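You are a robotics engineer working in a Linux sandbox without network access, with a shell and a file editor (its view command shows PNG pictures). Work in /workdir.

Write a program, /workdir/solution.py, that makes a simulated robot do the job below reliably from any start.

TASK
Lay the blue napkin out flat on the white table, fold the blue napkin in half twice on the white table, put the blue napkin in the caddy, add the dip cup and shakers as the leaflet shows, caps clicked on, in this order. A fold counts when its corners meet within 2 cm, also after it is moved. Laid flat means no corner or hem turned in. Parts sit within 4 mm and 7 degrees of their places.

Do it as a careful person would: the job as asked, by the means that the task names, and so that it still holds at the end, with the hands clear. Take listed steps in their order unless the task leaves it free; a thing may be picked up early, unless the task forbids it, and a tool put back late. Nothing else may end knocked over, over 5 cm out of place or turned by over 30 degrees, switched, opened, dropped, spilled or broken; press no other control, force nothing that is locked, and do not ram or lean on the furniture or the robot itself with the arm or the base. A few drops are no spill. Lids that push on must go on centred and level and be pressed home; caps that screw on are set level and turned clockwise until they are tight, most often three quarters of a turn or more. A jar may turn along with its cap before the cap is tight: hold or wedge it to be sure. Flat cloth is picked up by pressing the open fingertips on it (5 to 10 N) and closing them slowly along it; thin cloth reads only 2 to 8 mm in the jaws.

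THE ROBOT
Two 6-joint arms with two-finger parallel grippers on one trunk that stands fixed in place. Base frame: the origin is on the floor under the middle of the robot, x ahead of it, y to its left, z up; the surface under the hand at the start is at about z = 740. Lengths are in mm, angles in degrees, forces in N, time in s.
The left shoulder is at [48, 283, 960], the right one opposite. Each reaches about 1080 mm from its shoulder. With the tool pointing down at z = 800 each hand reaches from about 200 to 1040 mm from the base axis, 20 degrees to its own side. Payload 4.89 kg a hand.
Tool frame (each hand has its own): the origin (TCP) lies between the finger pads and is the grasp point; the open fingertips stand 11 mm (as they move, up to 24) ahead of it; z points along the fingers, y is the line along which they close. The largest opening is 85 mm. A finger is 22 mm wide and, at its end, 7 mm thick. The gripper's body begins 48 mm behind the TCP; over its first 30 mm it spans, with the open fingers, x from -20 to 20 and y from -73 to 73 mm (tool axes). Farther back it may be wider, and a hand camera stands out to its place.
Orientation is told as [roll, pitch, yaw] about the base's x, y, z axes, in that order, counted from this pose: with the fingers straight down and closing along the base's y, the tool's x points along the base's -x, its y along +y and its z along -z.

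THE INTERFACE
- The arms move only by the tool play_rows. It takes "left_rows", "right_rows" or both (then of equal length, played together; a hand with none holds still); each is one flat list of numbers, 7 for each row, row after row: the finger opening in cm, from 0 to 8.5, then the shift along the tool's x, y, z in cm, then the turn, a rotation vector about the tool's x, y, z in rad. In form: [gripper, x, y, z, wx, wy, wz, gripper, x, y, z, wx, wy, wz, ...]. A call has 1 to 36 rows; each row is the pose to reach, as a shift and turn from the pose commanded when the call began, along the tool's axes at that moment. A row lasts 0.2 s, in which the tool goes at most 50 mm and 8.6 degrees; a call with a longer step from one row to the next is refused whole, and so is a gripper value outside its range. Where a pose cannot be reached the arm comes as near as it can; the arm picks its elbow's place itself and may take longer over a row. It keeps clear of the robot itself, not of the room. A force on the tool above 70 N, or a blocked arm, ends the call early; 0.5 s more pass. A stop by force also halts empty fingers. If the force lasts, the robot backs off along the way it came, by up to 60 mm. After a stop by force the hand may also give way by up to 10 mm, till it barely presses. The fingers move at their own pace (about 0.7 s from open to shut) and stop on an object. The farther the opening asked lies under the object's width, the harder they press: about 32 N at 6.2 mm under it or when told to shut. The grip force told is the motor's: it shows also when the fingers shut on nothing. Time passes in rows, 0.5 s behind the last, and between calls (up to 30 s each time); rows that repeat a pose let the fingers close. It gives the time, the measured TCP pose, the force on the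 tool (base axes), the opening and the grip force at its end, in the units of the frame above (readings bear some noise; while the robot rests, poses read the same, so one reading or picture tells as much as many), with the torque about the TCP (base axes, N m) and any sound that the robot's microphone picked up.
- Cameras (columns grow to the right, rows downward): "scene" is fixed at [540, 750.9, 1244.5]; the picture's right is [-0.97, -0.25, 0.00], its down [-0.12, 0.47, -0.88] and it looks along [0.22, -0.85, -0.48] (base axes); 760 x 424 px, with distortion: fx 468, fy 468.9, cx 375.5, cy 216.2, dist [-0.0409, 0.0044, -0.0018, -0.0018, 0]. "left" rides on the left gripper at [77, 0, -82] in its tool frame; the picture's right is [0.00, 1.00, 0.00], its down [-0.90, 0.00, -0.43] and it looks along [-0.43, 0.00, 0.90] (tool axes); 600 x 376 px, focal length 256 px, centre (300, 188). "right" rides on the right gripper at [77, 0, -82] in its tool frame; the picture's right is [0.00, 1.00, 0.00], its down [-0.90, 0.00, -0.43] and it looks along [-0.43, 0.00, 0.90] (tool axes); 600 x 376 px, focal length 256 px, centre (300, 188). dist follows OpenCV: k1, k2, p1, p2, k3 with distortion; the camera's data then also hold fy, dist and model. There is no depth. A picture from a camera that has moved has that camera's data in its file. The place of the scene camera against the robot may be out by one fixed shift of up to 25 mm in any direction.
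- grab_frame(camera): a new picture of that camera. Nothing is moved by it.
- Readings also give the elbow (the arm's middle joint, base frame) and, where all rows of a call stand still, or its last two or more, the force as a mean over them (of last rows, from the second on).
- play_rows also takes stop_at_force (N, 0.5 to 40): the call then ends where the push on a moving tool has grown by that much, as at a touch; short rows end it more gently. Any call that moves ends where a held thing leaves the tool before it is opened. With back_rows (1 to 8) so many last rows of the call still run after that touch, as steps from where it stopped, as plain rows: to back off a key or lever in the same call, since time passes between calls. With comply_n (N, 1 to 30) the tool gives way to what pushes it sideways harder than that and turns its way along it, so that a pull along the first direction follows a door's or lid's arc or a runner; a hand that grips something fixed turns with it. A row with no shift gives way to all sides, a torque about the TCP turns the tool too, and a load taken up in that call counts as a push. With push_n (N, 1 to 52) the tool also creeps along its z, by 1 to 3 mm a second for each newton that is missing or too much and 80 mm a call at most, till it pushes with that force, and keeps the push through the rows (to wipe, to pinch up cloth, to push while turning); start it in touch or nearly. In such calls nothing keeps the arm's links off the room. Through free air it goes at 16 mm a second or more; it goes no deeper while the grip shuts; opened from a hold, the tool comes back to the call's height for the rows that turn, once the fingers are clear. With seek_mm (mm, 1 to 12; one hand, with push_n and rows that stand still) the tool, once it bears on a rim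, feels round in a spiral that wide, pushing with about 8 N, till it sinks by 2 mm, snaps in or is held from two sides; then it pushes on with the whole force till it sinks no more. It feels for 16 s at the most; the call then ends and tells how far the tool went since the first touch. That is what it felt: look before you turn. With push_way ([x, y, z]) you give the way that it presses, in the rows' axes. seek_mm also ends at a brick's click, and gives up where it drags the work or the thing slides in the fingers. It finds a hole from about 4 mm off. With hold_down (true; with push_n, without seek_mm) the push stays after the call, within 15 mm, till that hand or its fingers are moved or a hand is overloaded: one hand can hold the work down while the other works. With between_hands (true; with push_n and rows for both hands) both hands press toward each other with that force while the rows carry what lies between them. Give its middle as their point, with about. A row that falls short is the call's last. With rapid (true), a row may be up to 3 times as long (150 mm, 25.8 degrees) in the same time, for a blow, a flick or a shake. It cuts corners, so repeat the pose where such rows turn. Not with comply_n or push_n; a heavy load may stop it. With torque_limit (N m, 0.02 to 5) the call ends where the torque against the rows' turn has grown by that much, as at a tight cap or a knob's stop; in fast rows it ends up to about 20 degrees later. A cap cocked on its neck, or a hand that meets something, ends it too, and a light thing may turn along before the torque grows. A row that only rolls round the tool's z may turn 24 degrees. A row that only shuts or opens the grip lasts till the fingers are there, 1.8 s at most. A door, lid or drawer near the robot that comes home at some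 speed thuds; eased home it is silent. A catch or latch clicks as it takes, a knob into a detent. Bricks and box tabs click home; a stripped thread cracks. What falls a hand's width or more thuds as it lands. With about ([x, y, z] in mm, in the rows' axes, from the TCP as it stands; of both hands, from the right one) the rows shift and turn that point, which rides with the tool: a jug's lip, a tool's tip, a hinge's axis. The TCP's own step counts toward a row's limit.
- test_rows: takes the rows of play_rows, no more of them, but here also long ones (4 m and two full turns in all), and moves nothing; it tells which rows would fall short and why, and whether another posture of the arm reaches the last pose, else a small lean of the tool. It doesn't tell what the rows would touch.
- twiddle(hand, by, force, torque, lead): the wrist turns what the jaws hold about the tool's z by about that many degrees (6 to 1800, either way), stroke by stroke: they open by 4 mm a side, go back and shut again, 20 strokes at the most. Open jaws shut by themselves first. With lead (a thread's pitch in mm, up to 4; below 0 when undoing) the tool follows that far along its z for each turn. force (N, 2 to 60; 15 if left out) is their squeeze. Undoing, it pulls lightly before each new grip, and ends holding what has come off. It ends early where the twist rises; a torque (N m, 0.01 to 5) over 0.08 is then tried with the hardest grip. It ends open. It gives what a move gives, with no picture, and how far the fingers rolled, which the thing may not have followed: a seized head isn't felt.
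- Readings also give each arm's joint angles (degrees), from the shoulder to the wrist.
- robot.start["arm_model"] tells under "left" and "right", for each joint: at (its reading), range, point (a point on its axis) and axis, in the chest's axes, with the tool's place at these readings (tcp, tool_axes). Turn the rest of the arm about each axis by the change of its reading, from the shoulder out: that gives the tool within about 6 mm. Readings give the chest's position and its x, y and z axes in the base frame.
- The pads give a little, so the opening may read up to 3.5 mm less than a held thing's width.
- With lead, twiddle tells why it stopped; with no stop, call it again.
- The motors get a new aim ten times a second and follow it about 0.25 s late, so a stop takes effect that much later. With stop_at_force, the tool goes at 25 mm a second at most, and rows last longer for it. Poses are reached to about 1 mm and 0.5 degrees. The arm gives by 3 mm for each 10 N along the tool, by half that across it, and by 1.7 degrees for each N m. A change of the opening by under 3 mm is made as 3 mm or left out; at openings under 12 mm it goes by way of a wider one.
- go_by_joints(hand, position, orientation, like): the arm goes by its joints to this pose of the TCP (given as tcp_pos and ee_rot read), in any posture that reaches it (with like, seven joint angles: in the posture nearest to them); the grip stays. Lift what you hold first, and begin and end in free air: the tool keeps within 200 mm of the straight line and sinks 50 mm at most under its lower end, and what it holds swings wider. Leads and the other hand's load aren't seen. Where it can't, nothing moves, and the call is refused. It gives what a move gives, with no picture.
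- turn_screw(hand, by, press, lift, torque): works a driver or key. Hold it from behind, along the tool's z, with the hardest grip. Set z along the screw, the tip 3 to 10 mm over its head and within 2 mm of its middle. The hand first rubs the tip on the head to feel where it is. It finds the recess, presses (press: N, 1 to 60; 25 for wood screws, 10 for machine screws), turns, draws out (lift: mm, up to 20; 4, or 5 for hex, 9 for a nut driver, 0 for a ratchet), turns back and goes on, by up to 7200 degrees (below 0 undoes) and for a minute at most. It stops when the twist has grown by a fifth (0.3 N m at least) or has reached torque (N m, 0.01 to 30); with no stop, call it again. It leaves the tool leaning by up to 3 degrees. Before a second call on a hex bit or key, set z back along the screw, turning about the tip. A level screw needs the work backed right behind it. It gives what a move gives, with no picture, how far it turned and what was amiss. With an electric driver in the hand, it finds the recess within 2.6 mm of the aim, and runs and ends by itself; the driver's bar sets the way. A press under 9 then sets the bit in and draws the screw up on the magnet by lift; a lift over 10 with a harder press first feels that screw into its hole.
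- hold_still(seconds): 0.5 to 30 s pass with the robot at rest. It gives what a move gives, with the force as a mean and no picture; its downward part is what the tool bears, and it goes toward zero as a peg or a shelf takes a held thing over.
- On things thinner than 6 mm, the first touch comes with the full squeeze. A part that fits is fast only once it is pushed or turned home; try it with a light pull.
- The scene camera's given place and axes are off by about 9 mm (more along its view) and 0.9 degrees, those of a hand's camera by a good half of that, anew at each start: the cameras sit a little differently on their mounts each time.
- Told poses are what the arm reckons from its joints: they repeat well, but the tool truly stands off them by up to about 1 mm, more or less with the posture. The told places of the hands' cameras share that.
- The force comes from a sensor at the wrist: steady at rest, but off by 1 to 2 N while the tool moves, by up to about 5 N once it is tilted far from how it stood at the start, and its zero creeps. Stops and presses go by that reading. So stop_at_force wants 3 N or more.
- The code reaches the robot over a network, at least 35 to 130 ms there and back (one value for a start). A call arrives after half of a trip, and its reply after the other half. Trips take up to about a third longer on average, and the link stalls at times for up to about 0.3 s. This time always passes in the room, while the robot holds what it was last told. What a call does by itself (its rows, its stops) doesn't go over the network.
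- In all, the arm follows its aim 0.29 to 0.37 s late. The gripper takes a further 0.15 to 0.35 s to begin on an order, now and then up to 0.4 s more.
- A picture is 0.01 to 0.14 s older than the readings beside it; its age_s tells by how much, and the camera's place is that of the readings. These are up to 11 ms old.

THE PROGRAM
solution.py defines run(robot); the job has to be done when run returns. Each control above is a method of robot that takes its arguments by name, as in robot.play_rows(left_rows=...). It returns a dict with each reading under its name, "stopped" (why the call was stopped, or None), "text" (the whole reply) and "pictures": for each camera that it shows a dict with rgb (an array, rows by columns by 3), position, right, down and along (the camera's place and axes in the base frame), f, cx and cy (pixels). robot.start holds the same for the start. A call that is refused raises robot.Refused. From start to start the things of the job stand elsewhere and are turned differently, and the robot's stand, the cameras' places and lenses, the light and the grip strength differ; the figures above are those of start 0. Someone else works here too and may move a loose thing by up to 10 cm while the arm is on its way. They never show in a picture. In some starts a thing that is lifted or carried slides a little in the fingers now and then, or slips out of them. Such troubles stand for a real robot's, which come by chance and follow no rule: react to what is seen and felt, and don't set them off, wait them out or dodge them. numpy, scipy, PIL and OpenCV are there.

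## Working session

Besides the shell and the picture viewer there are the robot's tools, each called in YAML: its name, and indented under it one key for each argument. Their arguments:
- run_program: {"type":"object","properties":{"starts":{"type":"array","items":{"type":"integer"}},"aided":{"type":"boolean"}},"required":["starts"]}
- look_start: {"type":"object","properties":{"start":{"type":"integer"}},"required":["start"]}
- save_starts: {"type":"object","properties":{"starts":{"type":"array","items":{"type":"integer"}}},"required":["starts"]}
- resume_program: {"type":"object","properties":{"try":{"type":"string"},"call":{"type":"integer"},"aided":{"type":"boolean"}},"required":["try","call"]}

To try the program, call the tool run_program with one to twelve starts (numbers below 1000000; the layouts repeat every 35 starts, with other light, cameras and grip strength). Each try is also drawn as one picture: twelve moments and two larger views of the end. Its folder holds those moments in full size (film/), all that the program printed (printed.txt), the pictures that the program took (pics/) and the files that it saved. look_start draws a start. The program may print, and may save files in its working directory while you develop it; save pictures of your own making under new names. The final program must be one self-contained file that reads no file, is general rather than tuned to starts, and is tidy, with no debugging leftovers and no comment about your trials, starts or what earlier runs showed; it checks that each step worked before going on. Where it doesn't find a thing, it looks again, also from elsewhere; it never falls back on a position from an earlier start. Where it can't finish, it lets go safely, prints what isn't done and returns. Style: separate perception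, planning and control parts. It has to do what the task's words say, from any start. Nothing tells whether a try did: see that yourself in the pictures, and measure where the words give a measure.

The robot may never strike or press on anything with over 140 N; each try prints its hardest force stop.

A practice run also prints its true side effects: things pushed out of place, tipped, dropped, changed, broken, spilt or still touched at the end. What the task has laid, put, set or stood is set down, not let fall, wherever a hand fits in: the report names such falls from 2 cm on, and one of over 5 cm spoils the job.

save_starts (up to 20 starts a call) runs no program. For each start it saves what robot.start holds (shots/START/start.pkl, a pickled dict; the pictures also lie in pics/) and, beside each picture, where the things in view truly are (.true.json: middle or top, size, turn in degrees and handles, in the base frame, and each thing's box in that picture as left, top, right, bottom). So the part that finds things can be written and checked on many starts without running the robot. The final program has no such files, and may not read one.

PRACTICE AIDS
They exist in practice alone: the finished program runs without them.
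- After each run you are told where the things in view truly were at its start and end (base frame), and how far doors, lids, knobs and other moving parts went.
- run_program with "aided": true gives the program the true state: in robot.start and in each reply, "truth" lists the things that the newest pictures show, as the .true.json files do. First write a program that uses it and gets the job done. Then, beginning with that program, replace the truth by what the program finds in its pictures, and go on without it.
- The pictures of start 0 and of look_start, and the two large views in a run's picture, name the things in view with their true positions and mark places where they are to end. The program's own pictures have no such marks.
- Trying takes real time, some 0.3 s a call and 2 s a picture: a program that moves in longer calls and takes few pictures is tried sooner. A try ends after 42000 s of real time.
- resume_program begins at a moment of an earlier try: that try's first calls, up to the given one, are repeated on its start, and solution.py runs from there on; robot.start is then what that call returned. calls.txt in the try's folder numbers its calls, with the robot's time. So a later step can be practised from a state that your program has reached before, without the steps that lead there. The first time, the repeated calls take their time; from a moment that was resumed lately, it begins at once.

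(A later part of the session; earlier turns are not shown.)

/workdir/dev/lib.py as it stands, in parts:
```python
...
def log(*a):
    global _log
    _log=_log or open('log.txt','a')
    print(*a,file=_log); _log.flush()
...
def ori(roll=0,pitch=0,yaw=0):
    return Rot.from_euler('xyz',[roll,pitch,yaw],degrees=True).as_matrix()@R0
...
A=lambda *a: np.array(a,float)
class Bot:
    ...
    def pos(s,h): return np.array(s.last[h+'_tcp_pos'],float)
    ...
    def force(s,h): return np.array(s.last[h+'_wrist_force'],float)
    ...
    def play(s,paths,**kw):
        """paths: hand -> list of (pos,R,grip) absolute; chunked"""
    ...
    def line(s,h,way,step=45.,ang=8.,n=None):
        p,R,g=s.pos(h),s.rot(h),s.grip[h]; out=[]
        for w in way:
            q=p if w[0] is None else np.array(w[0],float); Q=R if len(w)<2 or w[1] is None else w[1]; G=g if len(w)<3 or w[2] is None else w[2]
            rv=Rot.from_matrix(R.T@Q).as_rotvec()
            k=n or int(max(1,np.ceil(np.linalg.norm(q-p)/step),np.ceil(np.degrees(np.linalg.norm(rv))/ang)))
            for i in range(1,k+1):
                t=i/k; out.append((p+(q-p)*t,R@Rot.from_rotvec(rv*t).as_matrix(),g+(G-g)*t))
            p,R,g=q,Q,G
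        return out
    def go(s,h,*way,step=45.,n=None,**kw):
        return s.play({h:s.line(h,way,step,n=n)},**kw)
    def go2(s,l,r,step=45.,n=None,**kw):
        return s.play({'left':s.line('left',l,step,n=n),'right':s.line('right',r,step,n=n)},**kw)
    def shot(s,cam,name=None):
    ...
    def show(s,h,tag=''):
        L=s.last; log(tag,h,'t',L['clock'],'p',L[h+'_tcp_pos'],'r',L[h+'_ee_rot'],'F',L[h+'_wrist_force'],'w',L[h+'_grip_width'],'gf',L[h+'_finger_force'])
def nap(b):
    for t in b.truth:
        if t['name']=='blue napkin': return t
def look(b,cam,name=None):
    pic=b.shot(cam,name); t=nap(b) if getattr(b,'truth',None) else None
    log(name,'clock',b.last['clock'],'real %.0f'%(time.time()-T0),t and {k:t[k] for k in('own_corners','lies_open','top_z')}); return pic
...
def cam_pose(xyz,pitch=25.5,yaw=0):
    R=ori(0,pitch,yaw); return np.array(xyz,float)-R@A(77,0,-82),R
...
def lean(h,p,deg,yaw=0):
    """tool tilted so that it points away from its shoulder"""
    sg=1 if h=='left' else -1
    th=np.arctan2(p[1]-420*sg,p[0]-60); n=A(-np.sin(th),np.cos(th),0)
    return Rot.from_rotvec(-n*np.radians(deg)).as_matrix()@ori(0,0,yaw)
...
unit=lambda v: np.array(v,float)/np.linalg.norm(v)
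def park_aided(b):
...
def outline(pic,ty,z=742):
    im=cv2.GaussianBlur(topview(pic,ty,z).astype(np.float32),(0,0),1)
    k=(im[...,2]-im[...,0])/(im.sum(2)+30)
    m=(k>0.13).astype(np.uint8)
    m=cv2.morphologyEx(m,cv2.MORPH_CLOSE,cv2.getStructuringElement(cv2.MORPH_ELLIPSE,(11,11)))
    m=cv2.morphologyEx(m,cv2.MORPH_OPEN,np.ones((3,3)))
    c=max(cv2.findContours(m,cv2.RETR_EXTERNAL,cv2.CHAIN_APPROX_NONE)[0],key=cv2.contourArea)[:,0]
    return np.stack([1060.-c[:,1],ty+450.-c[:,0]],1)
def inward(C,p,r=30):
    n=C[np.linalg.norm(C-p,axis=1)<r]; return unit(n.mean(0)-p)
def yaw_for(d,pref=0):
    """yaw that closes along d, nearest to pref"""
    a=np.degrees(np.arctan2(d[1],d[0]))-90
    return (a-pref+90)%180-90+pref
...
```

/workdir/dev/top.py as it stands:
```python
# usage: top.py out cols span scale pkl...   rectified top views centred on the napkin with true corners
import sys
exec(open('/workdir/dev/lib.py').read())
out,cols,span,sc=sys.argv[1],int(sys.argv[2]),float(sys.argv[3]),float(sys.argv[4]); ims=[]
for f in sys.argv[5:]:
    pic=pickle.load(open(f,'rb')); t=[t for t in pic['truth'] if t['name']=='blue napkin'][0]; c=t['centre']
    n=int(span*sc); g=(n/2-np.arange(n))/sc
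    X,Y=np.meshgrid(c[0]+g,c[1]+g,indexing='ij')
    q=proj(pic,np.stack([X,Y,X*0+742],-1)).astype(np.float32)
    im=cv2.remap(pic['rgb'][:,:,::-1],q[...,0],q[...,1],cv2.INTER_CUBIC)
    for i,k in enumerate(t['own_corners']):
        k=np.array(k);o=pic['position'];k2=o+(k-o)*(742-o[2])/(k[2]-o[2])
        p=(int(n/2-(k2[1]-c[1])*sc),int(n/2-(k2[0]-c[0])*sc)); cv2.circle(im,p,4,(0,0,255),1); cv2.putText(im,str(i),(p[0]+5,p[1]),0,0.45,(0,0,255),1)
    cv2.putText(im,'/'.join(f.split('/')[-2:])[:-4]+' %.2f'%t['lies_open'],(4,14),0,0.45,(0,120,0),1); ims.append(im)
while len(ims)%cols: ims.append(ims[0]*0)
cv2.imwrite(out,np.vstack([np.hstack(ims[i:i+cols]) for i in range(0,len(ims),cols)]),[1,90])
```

View /workdir/dev/a.jpg

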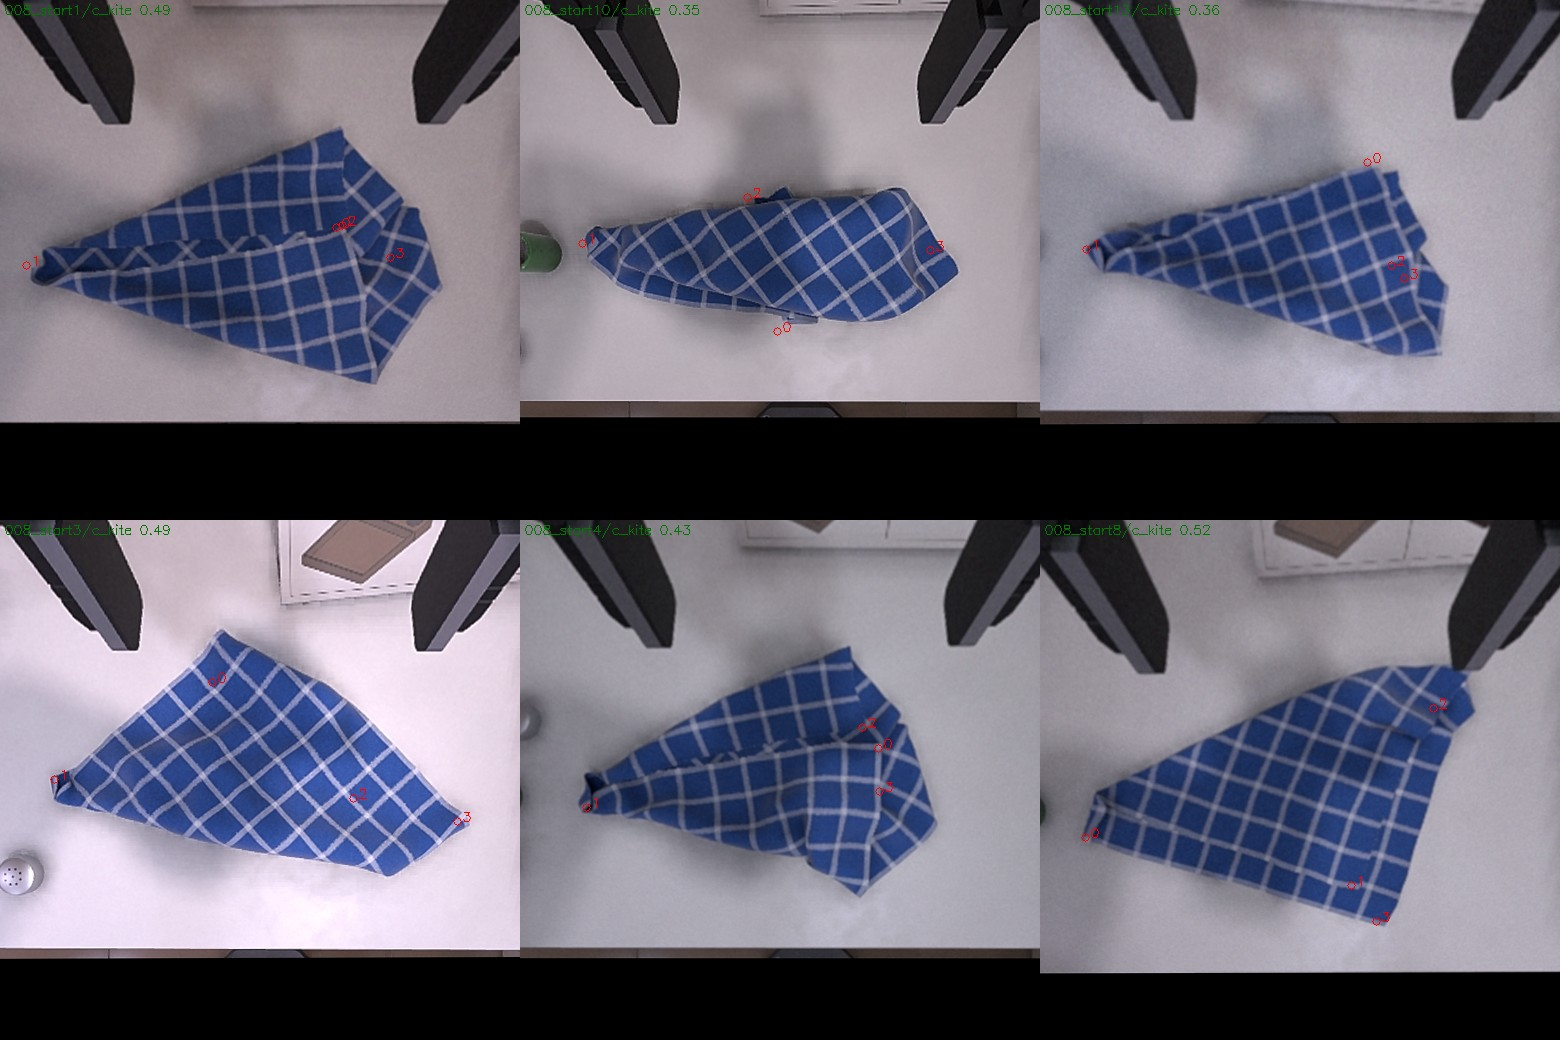

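```bash
cd /workdir; python3 - <<'E'
s=open('dev/lib.py').read()
s=s.replace("""        return s.play({'left':s.line('left',l,step,n=n),'right':s.line('right',r,step,n=n)},**kw)""","""        if len(l)==len(r):
            n=[max(a,c,n or 1) for a,c in zip(s.counts('left',l,step),s.counts('right',r,step))]
        return s.play({'left':s.line('left',l,step,n=n),'right':s.line('right',r,step,n=n)},**kw)
    def counts(s,h,way,step):
        return np.diff([0]+[len(s.line(h,way[:i+1],step)) for i in range(len(way))])""")
s=s.replace("for w in way:\n            q=p","for j,w in enumerate(way):\n            q=p")
s=s.replace("k=n or int(max(1,","k=int(max((n[j] if isinstance(n,list) else n) or 1,")
s+='''
def pinch(b,T,w=30,F=6,z0=774,above=70,nclose=5):
    """T: hand -> (xy,R)"""
    b.play({h:b.line(h,[((*xy,z0+above),R,w),((*xy,z0+10),R,w),((*xy,z0),R,w)]) for h,(xy,R) in T.items()})
    f0={h:b.force(h)[2] for h in T}
    b.play({h:b.line(h,[((*xy,758),R,w)]) for h,(xy,R) in T.items()},stop_at_force=4)
    P={}
    for h,(xy,R) in T.items():
        b.show(h,'touch'); f=b.force(h)[2]-f0[h]; z=b.pos(h)[2]
        if f<1: z=min(z,765)
        z-=(F-f)*0.3
        P[h]=b.line(h,[((*xy,z),R,w),((*xy,z),R,w)])+[(A(*xy,z+1.5*i/nclose),R,w*(1-i/nclose)) for i in range(1,nclose+1)]+[(A(*xy,z+1.5),R,0)]*2
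    b.play(P)
    for h in T: b.show(h,'pinched')
def safe(f):
    def run(robot):
        try: f(robot)
        except Exception:
            import traceback; log(traceback.format_exc()); print('EXC')
    return run
'''
open('dev/lib.py','w').write(s)
E
cat > dev/e6.py <<'E'
def stretch_lay(b,ty,tag,yl=0,yr=0,xe=810):
    yc=ty+40
    pl,pr=b.pos('left'),b.pos('right'); d=min(np.linalg.norm(pl-pr),400)
    b.go2([(pl+A(0,0,120),),((520,yc+d/2,1090),ori(0,0,yl))],[(pr+A(0,0,120),),((520,yc-d/2,1090),ori(0,0,yr))])
    b.show('left'); b.show('right')
    b.go2([((520,yc+220,1090),)],[((520,yc-220,1090),)],stop_at_force=3)
    b.show('left','stretched'); b.show('right','stretched')
    look(b,'scene',tag+'_hang')
    d=np.linalg.norm(b.pos('left')-b.pos('right'))-4; log('span',d)
    way=[(440,1070),(440,900),(500,810),(600,790),(xe,775)]
    b.go2([((x,yc+d/2,z),) for x,z in way],[((x,yc-d/2,z),) for x,z in way],step=35)
    look(b,'scene',tag+'_laid')
def letgo(b,ty):
    pl,pr=b.pos('left'),b.pos('right')
    b.go2([(None,None,30),(None,None,30),(pl+A(0,0,80),),(*cam_pose((640,ty+50,1080),16),85)],[(None,None,30),(None,None,30),(pr+A(0,0,80),),((600,ty-350,950),ori(),85)])
@safe
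def run(robot):
    b=Bot(robot); b.truth=robot.start['truth']
    b.go2([cam_pose((640,250,1180),12)],[((560,-400,1000),ori())]); look(b,'left','a0')
    ty=park_aided(b); m=np.array(nap(b)['centre'])
    b.go('left',(*cam_pose((720,m[1],1050),8),85)); C=outline(look(b,'left','a1'),ty,750)
    p=C[np.argmin(C[:,0]+0.7*C[:,1])]; d=inward(C,p)
    pinch(b,{'left':(p+d*12,ori(0,0,yaw_for(d)))},z0=785)
    q=(660,ty-150,1205); R=lean('left',q,30)
    b.go('left',((*m[:2],950),),((720,ty+150,1205),R),(q,R),((660,ty+50,990),),((660,ty+210,820),ori()),((660,ty+290,785),))
    P=b.pos('left')[:2]
    b.go('right',(*cam_pose((640,ty-20,1080),16),85))
    C=outline(look(b,'right','c_kite'),ty)
    a=C[np.argmax(np.linalg.norm(C-P,axis=1))]
    u=unit(P-a); n=A(-u[1],u[0]); r=np.linalg.norm(C-P,axis=1)
    e=C[np.argmax(np.abs((C-a)@n)-1000*(r<240))]; de=inward(C,e)
    log('A',a,'E',e)
    pinch(b,{'right':(e+de*12,ori(0,0,yaw_for(de,0)))})
    stretch_lay(b,ty,'d'); letgo(b,ty)
    C=outline(look(b,'left','e_tri'),ty)
E
cat dev/lib.py dev/e6.py > solution.py
```

```text
(no output)
```

run_program:
  starts: [1,3,4,8,10,13]
  aided: true

```text
start 1: the program ran to its end; ended at 65 s after 24 calls; force stops 0; side effects: none; picture: runs/009_start1/film.png
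truly, at the start (base frame, mm): blue napkin middle [853.0, 216.0, 759.0], its own corners [[776.0, 277.0, 741.0], [765.0, 182.0, 750.0], [962.0, 191.0, 740.0], [926.0, 299.0, 741.0]], 26% lying open; white table top [820.0, -55.0, 740.0], turned 0.0 degrees; caddy top [657.0, -365.0, 745.0], turned -90.0 degrees; salt shaker middle [682.0, 108.0, 775.0], turned 131.0 degrees; pepper shaker middle [728.0, 316.0, 775.0], turned 37.0 degrees; dip cup middle [650.0, 433.0, 762.0], turned -139.0 degrees; shaker cap middle [815.0, 425.0, 748.0], turned 132.0 degrees; shaker cap middle [568.0, 144.0, 748.0], turned 160.0 degrees; caddy middle [689.0, -365.0, 754.0], turned -90.0 degrees
truly, at the end (base frame, mm): blue napkin middle [703.0, -22.0, 743.0], its own corners [[820.0, -170.0, 741.0], [813.0, 128.0, 764.0], [536.0, 139.0, 741.0], [557.0, -196.0, 745.0]], 86% lying open; white table top [820.0, -55.0, 740.0], turned 0.0 degrees; caddy top [657.0, -365.0, 745.0], turned -90.0 degrees; salt shaker middle [620.0, 316.0, 775.0], turned 131.0 degrees; pepper shaker middle [728.0, 316.0, 775.0], turned 37.0 degrees; dip cup middle [650.0, 433.0, 762.0], turned -139.0 degrees; shaker cap middle [815.0, 425.0, 748.0], turned 132.0 degrees; caddy middle [689.0, -365.0, 754.0], turned -90.0 degrees; caddy leaflet middle [1011.0, -127.0, 873.0], turned -90.0 degrees

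start 3: the program ran to its end; ended at 56 s after 22 calls; force stops 0; side effects: none; picture: runs/009_start3/film.png
truly, at the start (base frame, mm): blue napkin middle [796.0, 136.0, 757.0], its own corners [[706.0, 178.0, 741.0], [705.0, 79.0, 752.0], [851.0, 62.0, 741.0], [832.0, 231.0, 741.0]], 25% lying open; white table top [820.0, -105.0, 740.0], turned 0.0 degrees; caddy top [657.0, -415.0, 745.0], turned -90.0 degrees; salt shaker middle [846.0, 278.0, 775.0], turned 5.0 degrees; pepper shaker middle [553.0, 413.0, 775.0], turned 178.0 degrees; dip cup middle [670.0, 398.0, 762.0], turned -56.0 degrees; shaker cap middle [578.0, 220.0, 748.0], turned -108.0 degrees; shaker cap middle [607.0, 93.0, 748.0], turned 56.0 degrees; caddy middle [689.0, -415.0, 754.0], turned -90.0 degrees
truly, at the end (base frame, mm): blue napkin middle [727.0, -93.0, 743.0], its own corners [[532.0, 13.0, 741.0], [830.0, 91.0, 754.0], [729.0, -176.0, 743.0], [640.0, -297.0, 741.0]], 76% lying open; white table top [820.0, -105.0, 740.0], turned 0.0 degrees; caddy top [657.0, -415.0, 745.0], turned -90.0 degrees; salt shaker middle [846.0, 278.0, 775.0], turned 5.0 degrees; pepper shaker middle [553.0, 413.0, 775.0], turned 178.0 degrees; dip cup middle [670.0, 398.0, 762.0], turned -56.0 degrees; shaker cap middle [578.0, 220.0, 748.0], turned -108.0 degrees; shaker cap middle [670.0, 285.0, 748.0], turned 56.0 degrees; caddy middle [689.0, -415.0, 754.0], turned -90.0 degrees; caddy leaflet middle [964.0, -237.0, 873.0], turned -84.0 degrees

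start 4: the program ran to its end; ended at 61 s after 22 calls; force stops 0; side effects: none; picture: runs/009_start4/film.png
truly, at the start (base frame, mm): blue napkin middle [769.0, 245.0, 760.0], its own corners [[667.0, 291.0, 741.0], [673.0, 195.0, 748.0], [815.0, 308.0, 775.0], [853.0, 332.0, 741.0]], 21% lying open; white table top [820.0, -55.0, 740.0], turned 0.0 degrees; caddy top [657.0, -365.0, 745.0], turned -90.0 degrees; salt shaker middle [583.0, 75.0, 775.0], turned 165.0 degrees; pepper shaker middle [588.0, 328.0, 775.0], turned 148.0 degrees; dip cup middle [655.0, 320.0, 762.0], turned -180.0 degrees; shaker cap middle [732.0, 464.0, 748.0], turned -46.0 degrees; shaker cap middle [730.0, 302.0, 748.0], turned 9.0 degrees; caddy middle [689.0, -365.0, 754.0], turned -90.0 degrees
truly, at the end (base frame, mm): blue napkin middle [724.0, -36.0, 743.0], its own corners [[542.0, 93.0, 742.0], [833.0, 145.0, 755.0], [731.0, -138.0, 742.0], [619.0, -233.0, 741.0]], 78% lying open; white table top [820.0, -55.0, 740.0], turned 0.0 degrees; caddy top [657.0, -365.0, 745.0], turned -90.0 degrees; salt shaker middle [629.0, 426.0, 775.0], turned 164.0 degrees; pepper shaker middle [588.0, 328.0, 775.0], turned 148.0 degrees; dip cup middle [655.0, 320.0, 762.0], turned -180.0 degrees; shaker cap middle [732.0, 464.0, 748.0], turned -46.0 degrees; shaker cap middle [730.0, 302.0, 748.0], turned 9.0 degrees; caddy middle [689.0, -365.0, 754.0], turned -90.0 degrees; caddy leaflet middle [997.0, -128.0, 873.0], turned -90.0 degrees

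start 8: the program ran to its end; ended at 71 s after 25 calls; force stops 0; side effects: none; picture: runs/009_start8/film.png
truly, at the start (base frame, mm): blue napkin middle [843.0, 373.0, 758.0], its own corners [[734.0, 383.0, 740.0], [791.0, 288.0, 741.0], [943.0, 345.0, 741.0], [868.0, 487.0, 741.0]], 23% lying open; white table top [820.0, 45.0, 740.0], turned 0.0 degrees; caddy top [657.0, -265.0, 745.0], turned -90.0 degrees; salt shaker middle [687.0, 131.0, 775.0], turned -47.0 degrees; pepper shaker middle [648.0, 309.0, 775.0], turned 49.0 degrees; dip cup middle [665.0, 394.0, 762.0], turned -34.0 degrees; shaker cap middle [691.0, 495.0, 748.0], turned 19.0 degrees; shaker cap middle [534.0, 457.0, 748.0], turned -68.0 degrees; caddy middle [689.0, -265.0, 754.0], turned -90.0 degrees
truly, at the end (base frame, mm): blue napkin middle [746.0, 35.0, 745.0], its own corners [[791.0, 210.0, 751.0], [850.0, -41.0, 756.0], [558.0, -103.0, 741.0], [838.0, -43.0, 753.0]], 46% lying open; white table top [820.0, 45.0, 740.0], turned 0.0 degrees; caddy top [657.0, -265.0, 745.0], turned -90.0 degrees; salt shaker middle [875.0, 146.0, 760.0], turned 167.0 degrees; pepper shaker middle [771.0, 565.0, 775.0], turned 19.0 degrees; dip cup middle [665.0, 394.0, 762.0], turned -34.0 degrees; shaker cap middle [691.0, 495.0, 748.0], turned 19.0 degrees; shaker cap middle [534.0, 457.0, 748.0], turned -68.0 degrees; caddy middle [689.0, -265.0, 754.0], turned -90.0 degrees; caddy leaflet middle [1001.0, -45.0, 873.0], turned -87.0 degrees

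start 10: the program ran to its end; ended at 50 s after 22 calls; force stops 0; side effects: none; picture: runs/009_start10/film.png
truly, at the start (base frame, mm): blue napkin middle [797.0, 195.0, 756.0], its own corners [[691.0, 247.0, 741.0], [696.0, 144.0, 741.0], [863.0, 151.0, 741.0], [845.0, 300.0, 741.0]], 23% lying open; white table top [820.0, -55.0, 740.0], turned 0.0 degrees; caddy top [657.0, -365.0, 745.0], turned -90.0 degrees; salt shaker middle [709.0, 419.0, 775.0], turned -170.0 degrees; pepper shaker middle [616.0, 208.0, 775.0], turned -40.0 degrees; dip cup middle [658.0, 280.0, 762.0], turned -16.0 degrees; shaker cap middle [629.0, 452.0, 748.0], turned 171.0 degrees; shaker cap middle [557.0, 324.0, 748.0], turned 167.0 degrees; caddy middle [689.0, -365.0, 754.0], turned -90.0 degrees
truly, at the end (base frame, mm): blue napkin middle [694.0, 81.0, 759.0], its own corners [[690.0, 91.0, 761.0], [620.0, 62.0, 749.0], [673.0, 58.0, 740.0], [751.0, 178.0, 741.0]], 21% lying open; white table top [820.0, -55.0, 740.0], turned 0.0 degrees; caddy top [657.0, -367.0, 745.0], turned -91.0 degrees; salt shaker middle [709.0, 419.0, 775.0], turned -170.0 degrees; pepper shaker middle [821.0, 395.0, 775.0], turned -60.0 degrees; dip cup middle [658.0, 280.0, 762.0], turned -16.0 degrees; shaker cap middle [629.0, 452.0, 748.0], turned 171.0 degrees; shaker cap middle [557.0, 324.0, 748.0], turned 167.0 degrees; caddy middle [689.0, -367.0, 754.0], turned -91.0 degrees; caddy leaflet middle [1006.0, -158.0, 873.0], turned -89.0 degrees

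start 13: the program ran to its end; ended at 61 s after 22 calls; force stops 0; side effects: none; picture: runs/009_start13/film.png
truly, at the start (base frame, mm): blue napkin middle [885.0, 180.0, 757.0], its own corners [[794.0, 221.0, 741.0], [781.0, 131.0, 741.0], [1001.0, 177.0, 741.0], [981.0, 273.0, 741.0]], 24% lying open; white table top [820.0, -105.0, 740.0], turned 0.0 degrees; caddy top [657.0, -415.0, 745.0], turned -90.0 degrees; salt shaker middle [721.0, 399.0, 775.0], turned -64.0 degrees; pepper shaker middle [915.0, 354.0, 775.0], turned -24.0 degrees; dip cup middle [777.0, 311.0, 762.0], turned -147.0 degrees; shaker cap middle [558.0, 268.0, 748.0], turned 41.0 degrees; shaker cap middle [604.0, 119.0, 748.0], turned -138.0 degrees; caddy middle [689.0, -415.0, 754.0], turned -90.0 degrees
truly, at the end (base frame, mm): blue napkin middle [729.0, -59.0, 743.0], its own corners [[549.0, 62.0, 741.0], [827.0, 121.0, 753.0], [742.0, -147.0, 744.0], [630.0, -262.0, 741.0]], 76% lying open; white table top [820.0, -105.0, 740.0], turned 0.0 degrees; caddy top [657.0, -415.0, 745.0], turned -90.0 degrees; salt shaker middle [721.0, 399.0, 775.0], turned -64.0 degrees; pepper shaker middle [915.0, 354.0, 775.0], turned -24.0 degrees; dip cup middle [777.0, 311.0, 762.0], turned -147.0 degrees; shaker cap middle [558.0, 268.0, 748.0], turned 41.0 degrees; shaker cap middle [670.0, 265.0, 748.0], turned -138.0 degrees; caddy middle [689.0, -415.0, 754.0], turned -90.0 degrees; caddy leaflet middle [1005.0, -179.0, 873.0], turned -94.0 degrees
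```

```bash
cd /workdir; python3 dev/top.py dev/a.jpg 4 460 1 $(for d in runs/009*; do ls $d/c_kite.pkl $d/e_tri.pkl; done); cut -c1-200 runs/009_start1/log.txt; grep -h "span\|Error\|note" runs/009*/log.txt | grep -v "changed by as" | cut -c1-200
```

```text
a0 clock 1.9 real 3 {'own_corners': [[776.0, 277.0, 741.0], [765.0, 182.0, 750.0], [962.0, 191.0, 740.0], [926.0, 299.0, 741.0]], 'lies_open': 0.26, 'top_z': 797.0}
a1 clock 21.6 real 27 {'own_corners': [[776.0, 277.0, 741.0], [765.0, 182.0, 750.0], [962.0, 191.0, 740.0], [926.0, 299.0, 741.0]], 'lies_open': 0.26, 'top_z': 797.0}
   note: stopped in row 1 (left hand): the force on the tool changed by as much as was asked; the commanded pose now lies on the row's line, as far along as the tool got
touch left t 26.1 p [778.4, 183.5, 766.0] r [-0.1, -0.1, -45.8] F [0.2, -0.7, 1.9] w 30.5 gf 0.0
pinched left t 30.4 p [777.1, 185.1, 766.5] r [0.1, 0.1, -45.8] F [-0.7, 0.5, 4.1] w 1.7 gf 39.8
c_kite clock 40.3 real 157 {'own_corners': [[617.0, -47.0, 755.0], [668.0, 234.0, 770.0], [637.0, -29.0, 741.0], [747.0, -160.0, 741.0]], 'lies_open': 0.49, 'top_z': 785.0}
A [ 750. -158.] E [553. -12.]
   note: stopped in row 1 (right hand): the force on the tool changed by as much as was asked; the commanded pose now lies on the row's line, as far along as the tool got
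touch right t 45.4 p [564.9, -10.6, 765.1] r [0.1, -0.1, -83.1] F [0.0, 0.6, 1.6] w 30.0 gf 0.1
pinched right t 49.9 p [565.6, -10.0, 765.9] r [0.0, 0.1, -82.5] F [-0.2, 0.2, 2.4] w 1.7 gf 39.8
 left t 53.4 p [519.4, 116.5, 1089.4] r [-0.1, 0.0, 0.0] F [1.2, 0.2, 0.2] w 1.7 gf 39.5
 right t 53.4 p [519.4, -146.4, 1089.3] r [-0.1, 0.1, -0.4] F [0.1, 0.2, -0.6] w 1.7 gf 39.6
   note: stopped in row 1 (left hand): the force on the tool changed by as much as was asked; the commanded pose now lies on the row's line, as far along as the tool got
stretched left t 55.2 p [519.4, 137.5, 1090.1] r [-0.1, 0.0, 0.0] F [-0.3, -0.4, 0.0] w 1.7 gf 40.2
stretched right t 55.2 p [520.1, -166.8, 1090.0] r [-0.2, 0.0, -0.4] F [-0.1, 0.7, -0.5] w 1.7 gf 39.6
d_hang clock 55.2 real 294 {'own_corners': [[559.0, -158.0, 1033.0], [528.0, 137.0, 1077.0], [570.0, 87.0, 782.0], [504.0, -207.0, 822.0]], 'lies_open': 0.15, 'top_z': 1083.0}
span 300.3008215565643
d_laid clock 60.4 real 338 {'own_corners': [[813.0, -170.0, 741.0], [820.0, 135.0, 761.0], [536.0, 140.0, 741.0], [557.0, -196.0, 745.0]], 'lies_open': 0.81, 'top_z': 768.0}
e_tri clock 65.1 real 358 {'own_corners': [[820.0, -170.0, 741.0], [813.0, 128.0, 764.0], [536.0, 139.0, 741.0], [557.0, -196.0, 745.0]], 'lies_open': 0.86, 'top_z': 764.0}
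span 300.3008215565643
   note: stopped in row 15 (left hand): the held thing left the tool; the commanded pose is now the measured one
   note: right hand out of reach, approached as far as the arm can: row 3 (row 3: the arm would meet the other arm; short by 33.0 mm and 3.0 degrees)
   note: right hand out of reach, approached as far as the arm can: row 1 (row 1: the arm would meet the other arm; short by 39.0 mm and 3.0 degrees)
   note: right hand out of reach, approached as far as the arm can: row 1 (row 1: the arm would meet the other arm; short by 43.0 mm and 3.0 degrees)
span 436.10065894065644
span 318.5005736429007
span 311.40485094557437
span 314.3030788415343
   note: stopped in row 11 (left hand): the held thing left the tool; the commanded pose is now the measured one
span 256.4024577456979
```

View /workdir/dev/a.jpg

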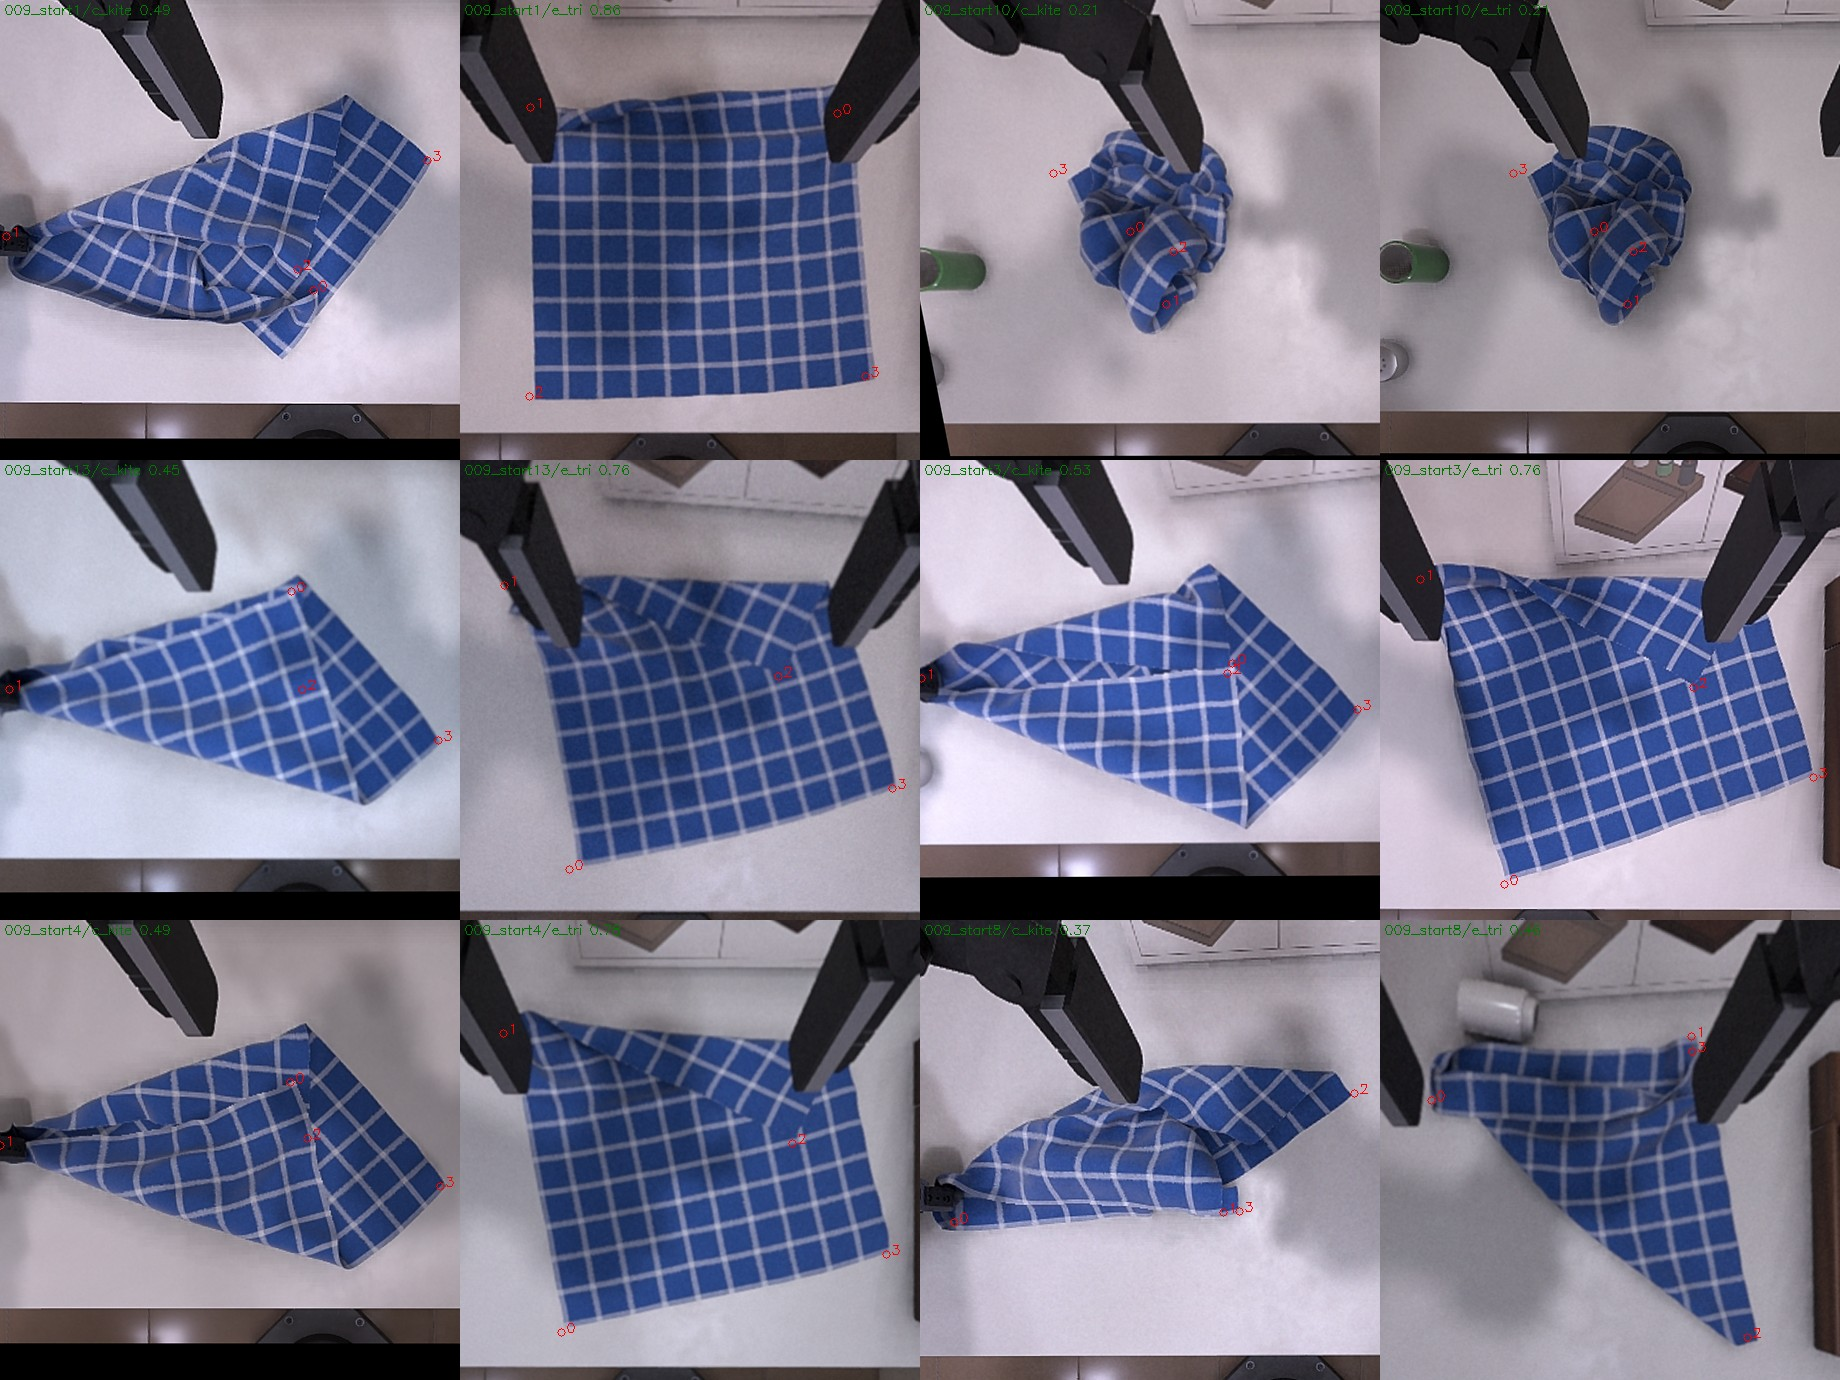

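```bash
cd /workdir; python3 - <<'E'
s=open('dev/lib.py').read()
s=s.replace('''    """T: hand -> (xy,R)"""
    b.play({h:b.line(h,[((*xy,z0+above),R,w),((*xy,z0+10),R,w),((*xy,z0),R,w)]) for h,(xy,R) in T.items()})
    f0={h:b.force(h)[2] for h in T}
    b.play({h:b.line(h,[((*xy,758),R,w)]) for h,(xy,R) in T.items()},stop_at_force=4)
    P={}
    for h,(xy,R) in T.items():
''','''    W=w if isinstance(w,dict) else {h:w for h in T}
    b.play({h:b.line(h,[((*xy,z0+above),R,W[h]),((*xy,z0+10),R),((*xy,z0),R)]) for h,(xy,R) in T.items()})
    f0={h:b.force(h)[2] for h in T}
    b.play({h:b.line(h,[((*xy,758),R)]) for h,(xy,R) in T.items()},stop_at_force=4)
    P={}
    for h,(xy,R) in T.items():
        w=W[h]
''')
open('dev/lib.py','w').write(s)
s=open('dev/e6.py').read()
s=s.replace("yc=ty+40","yc=ty+75").replace("xe=810","xe=835").replace("cam_pose((640,ty+50,1080),16)","cam_pose((690,ty+50,1100),18)")
s+='''    key=int(round(robot.start['left_tcp_pos'][0]))
    round3(b,ty,VAR[key])
def variant(v,c,u,n,h):
    """c corner, u along held hem (inward), n into the cloth"""
    pref=-90 if h=='left' else 90
    dg=unit(u+n)
    if v==1: return c+6*n+14*u,yaw_for(n,pref),24
    if v==2: return c+12*n+14*u,yaw_for(n,pref),36
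    if v==3: return c+12*dg,yaw_for(dg,0),30
    if v==4: return c+6*u+12*n,yaw_for(u,0),24
    if v==5: return c+20*u+12*n,yaw_for(u,0),20
    if v==6: return c+15*dg,yaw_for(u-n,0),30
    if v==7: return c+20*n+14*u,yaw_for(n,pref),20
    if v==8: return c+20*dg,yaw_for(dg,0),46
def round3(b,ty,V):
    K=np.array(nap(b)['own_corners']); i=np.argsort(K[:,0])[:2]; log('near',i)
    l,r=sorted(K[i,:2],key=lambda p:-p[1]); u=unit(l-r); n=A(u[1],-u[0]); ang=np.degrees(np.arctan2(n[1],n[0]))
    vl=variant(V[0],l,-u,n,'left'); vr=variant(V[1],r,u,n,'right'); log('variants',V,vl,vr)
    pinch(b,{'left':(vl[0],ori(0,0,vl[1])),'right':(vr[0],ori(0,0,vr[1]))},w={'left':vl[2],'right':vr[2]})
    look(b,'left','f_pinch_l'); look(b,'right','f_pinch_r')
    pl,pr=b.pos('left'),b.pos('right'); d=np.linalg.norm(pl-pr)-3; yc=ty+40
    way=[(520,1110),(440,1070),(440,900),(500,810),(600,790),(840,775),(855,769)]
    Rl,Rr=ori(0,0,vl[1]-ang),ori(0,0,vr[1]-ang)
    b.go2([(pl+A(30,0,150),)]+[((x,yc+d/2,z),Rl) for x,z in way],[(pr+A(30,0,150),)]+[((x,yc-d/2,z),Rr) for x,z in way],step=40)
    look(b,'left','g_laid_l'); look(b,'right','g_laid_r')
    pl,pr=b.pos('left'),b.pos('right')
    b.go2([(None,None,30),(None,None,30),(None,None,30)],[(None,None,30),(None,None,30),(None,None,30)])
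    look(b,'left','h_open_l'); look(b,'right','h_open_r')
    b.go2([(pl+A(0,0,70),),(pl+A(-20,0,100),ori(),85)],[(pr+A(0,0,70),),(pr+A(-20,0,100),ori(),85)])
    look(b,'left','i_up_l'); look(b,'right','i_up_r')
    b.go2([(*cam_pose((690,ty+50,1100),18),85)],[((600,ty-350,950),ori(),85)])
    look(b,'left','j_flat')
'''
import pickle
V={1:(1,2),4:(3,4),13:(5,6),17:(7,8),18:(2,1),20:(4,3),22:(8,5),25:(6,7)}
s+='VAR='+repr({int(round(pickle.load(open(f'shots/{k}/start.pkl','rb'))['left_tcp_pos'][0])):v for k,v in V.items()})+'\n'
open('dev/e7.py','w').write(s); print(s[-200:])
E
cat dev/lib.py dev/e7.py > solution.py; python3 -m py_compile solution.py
```

```text
_pose((690,ty+50,1100),18),85)],[((600,ty-350,950),ori(),85)])
    look(b,'left','j_flat')
VAR={706: (1, 2), 530: (3, 4), 600: (5, 6), 655: (7, 8), 622: (2, 1), 594: (4, 3), 576: (8, 5), 662: (6, 7)}
```

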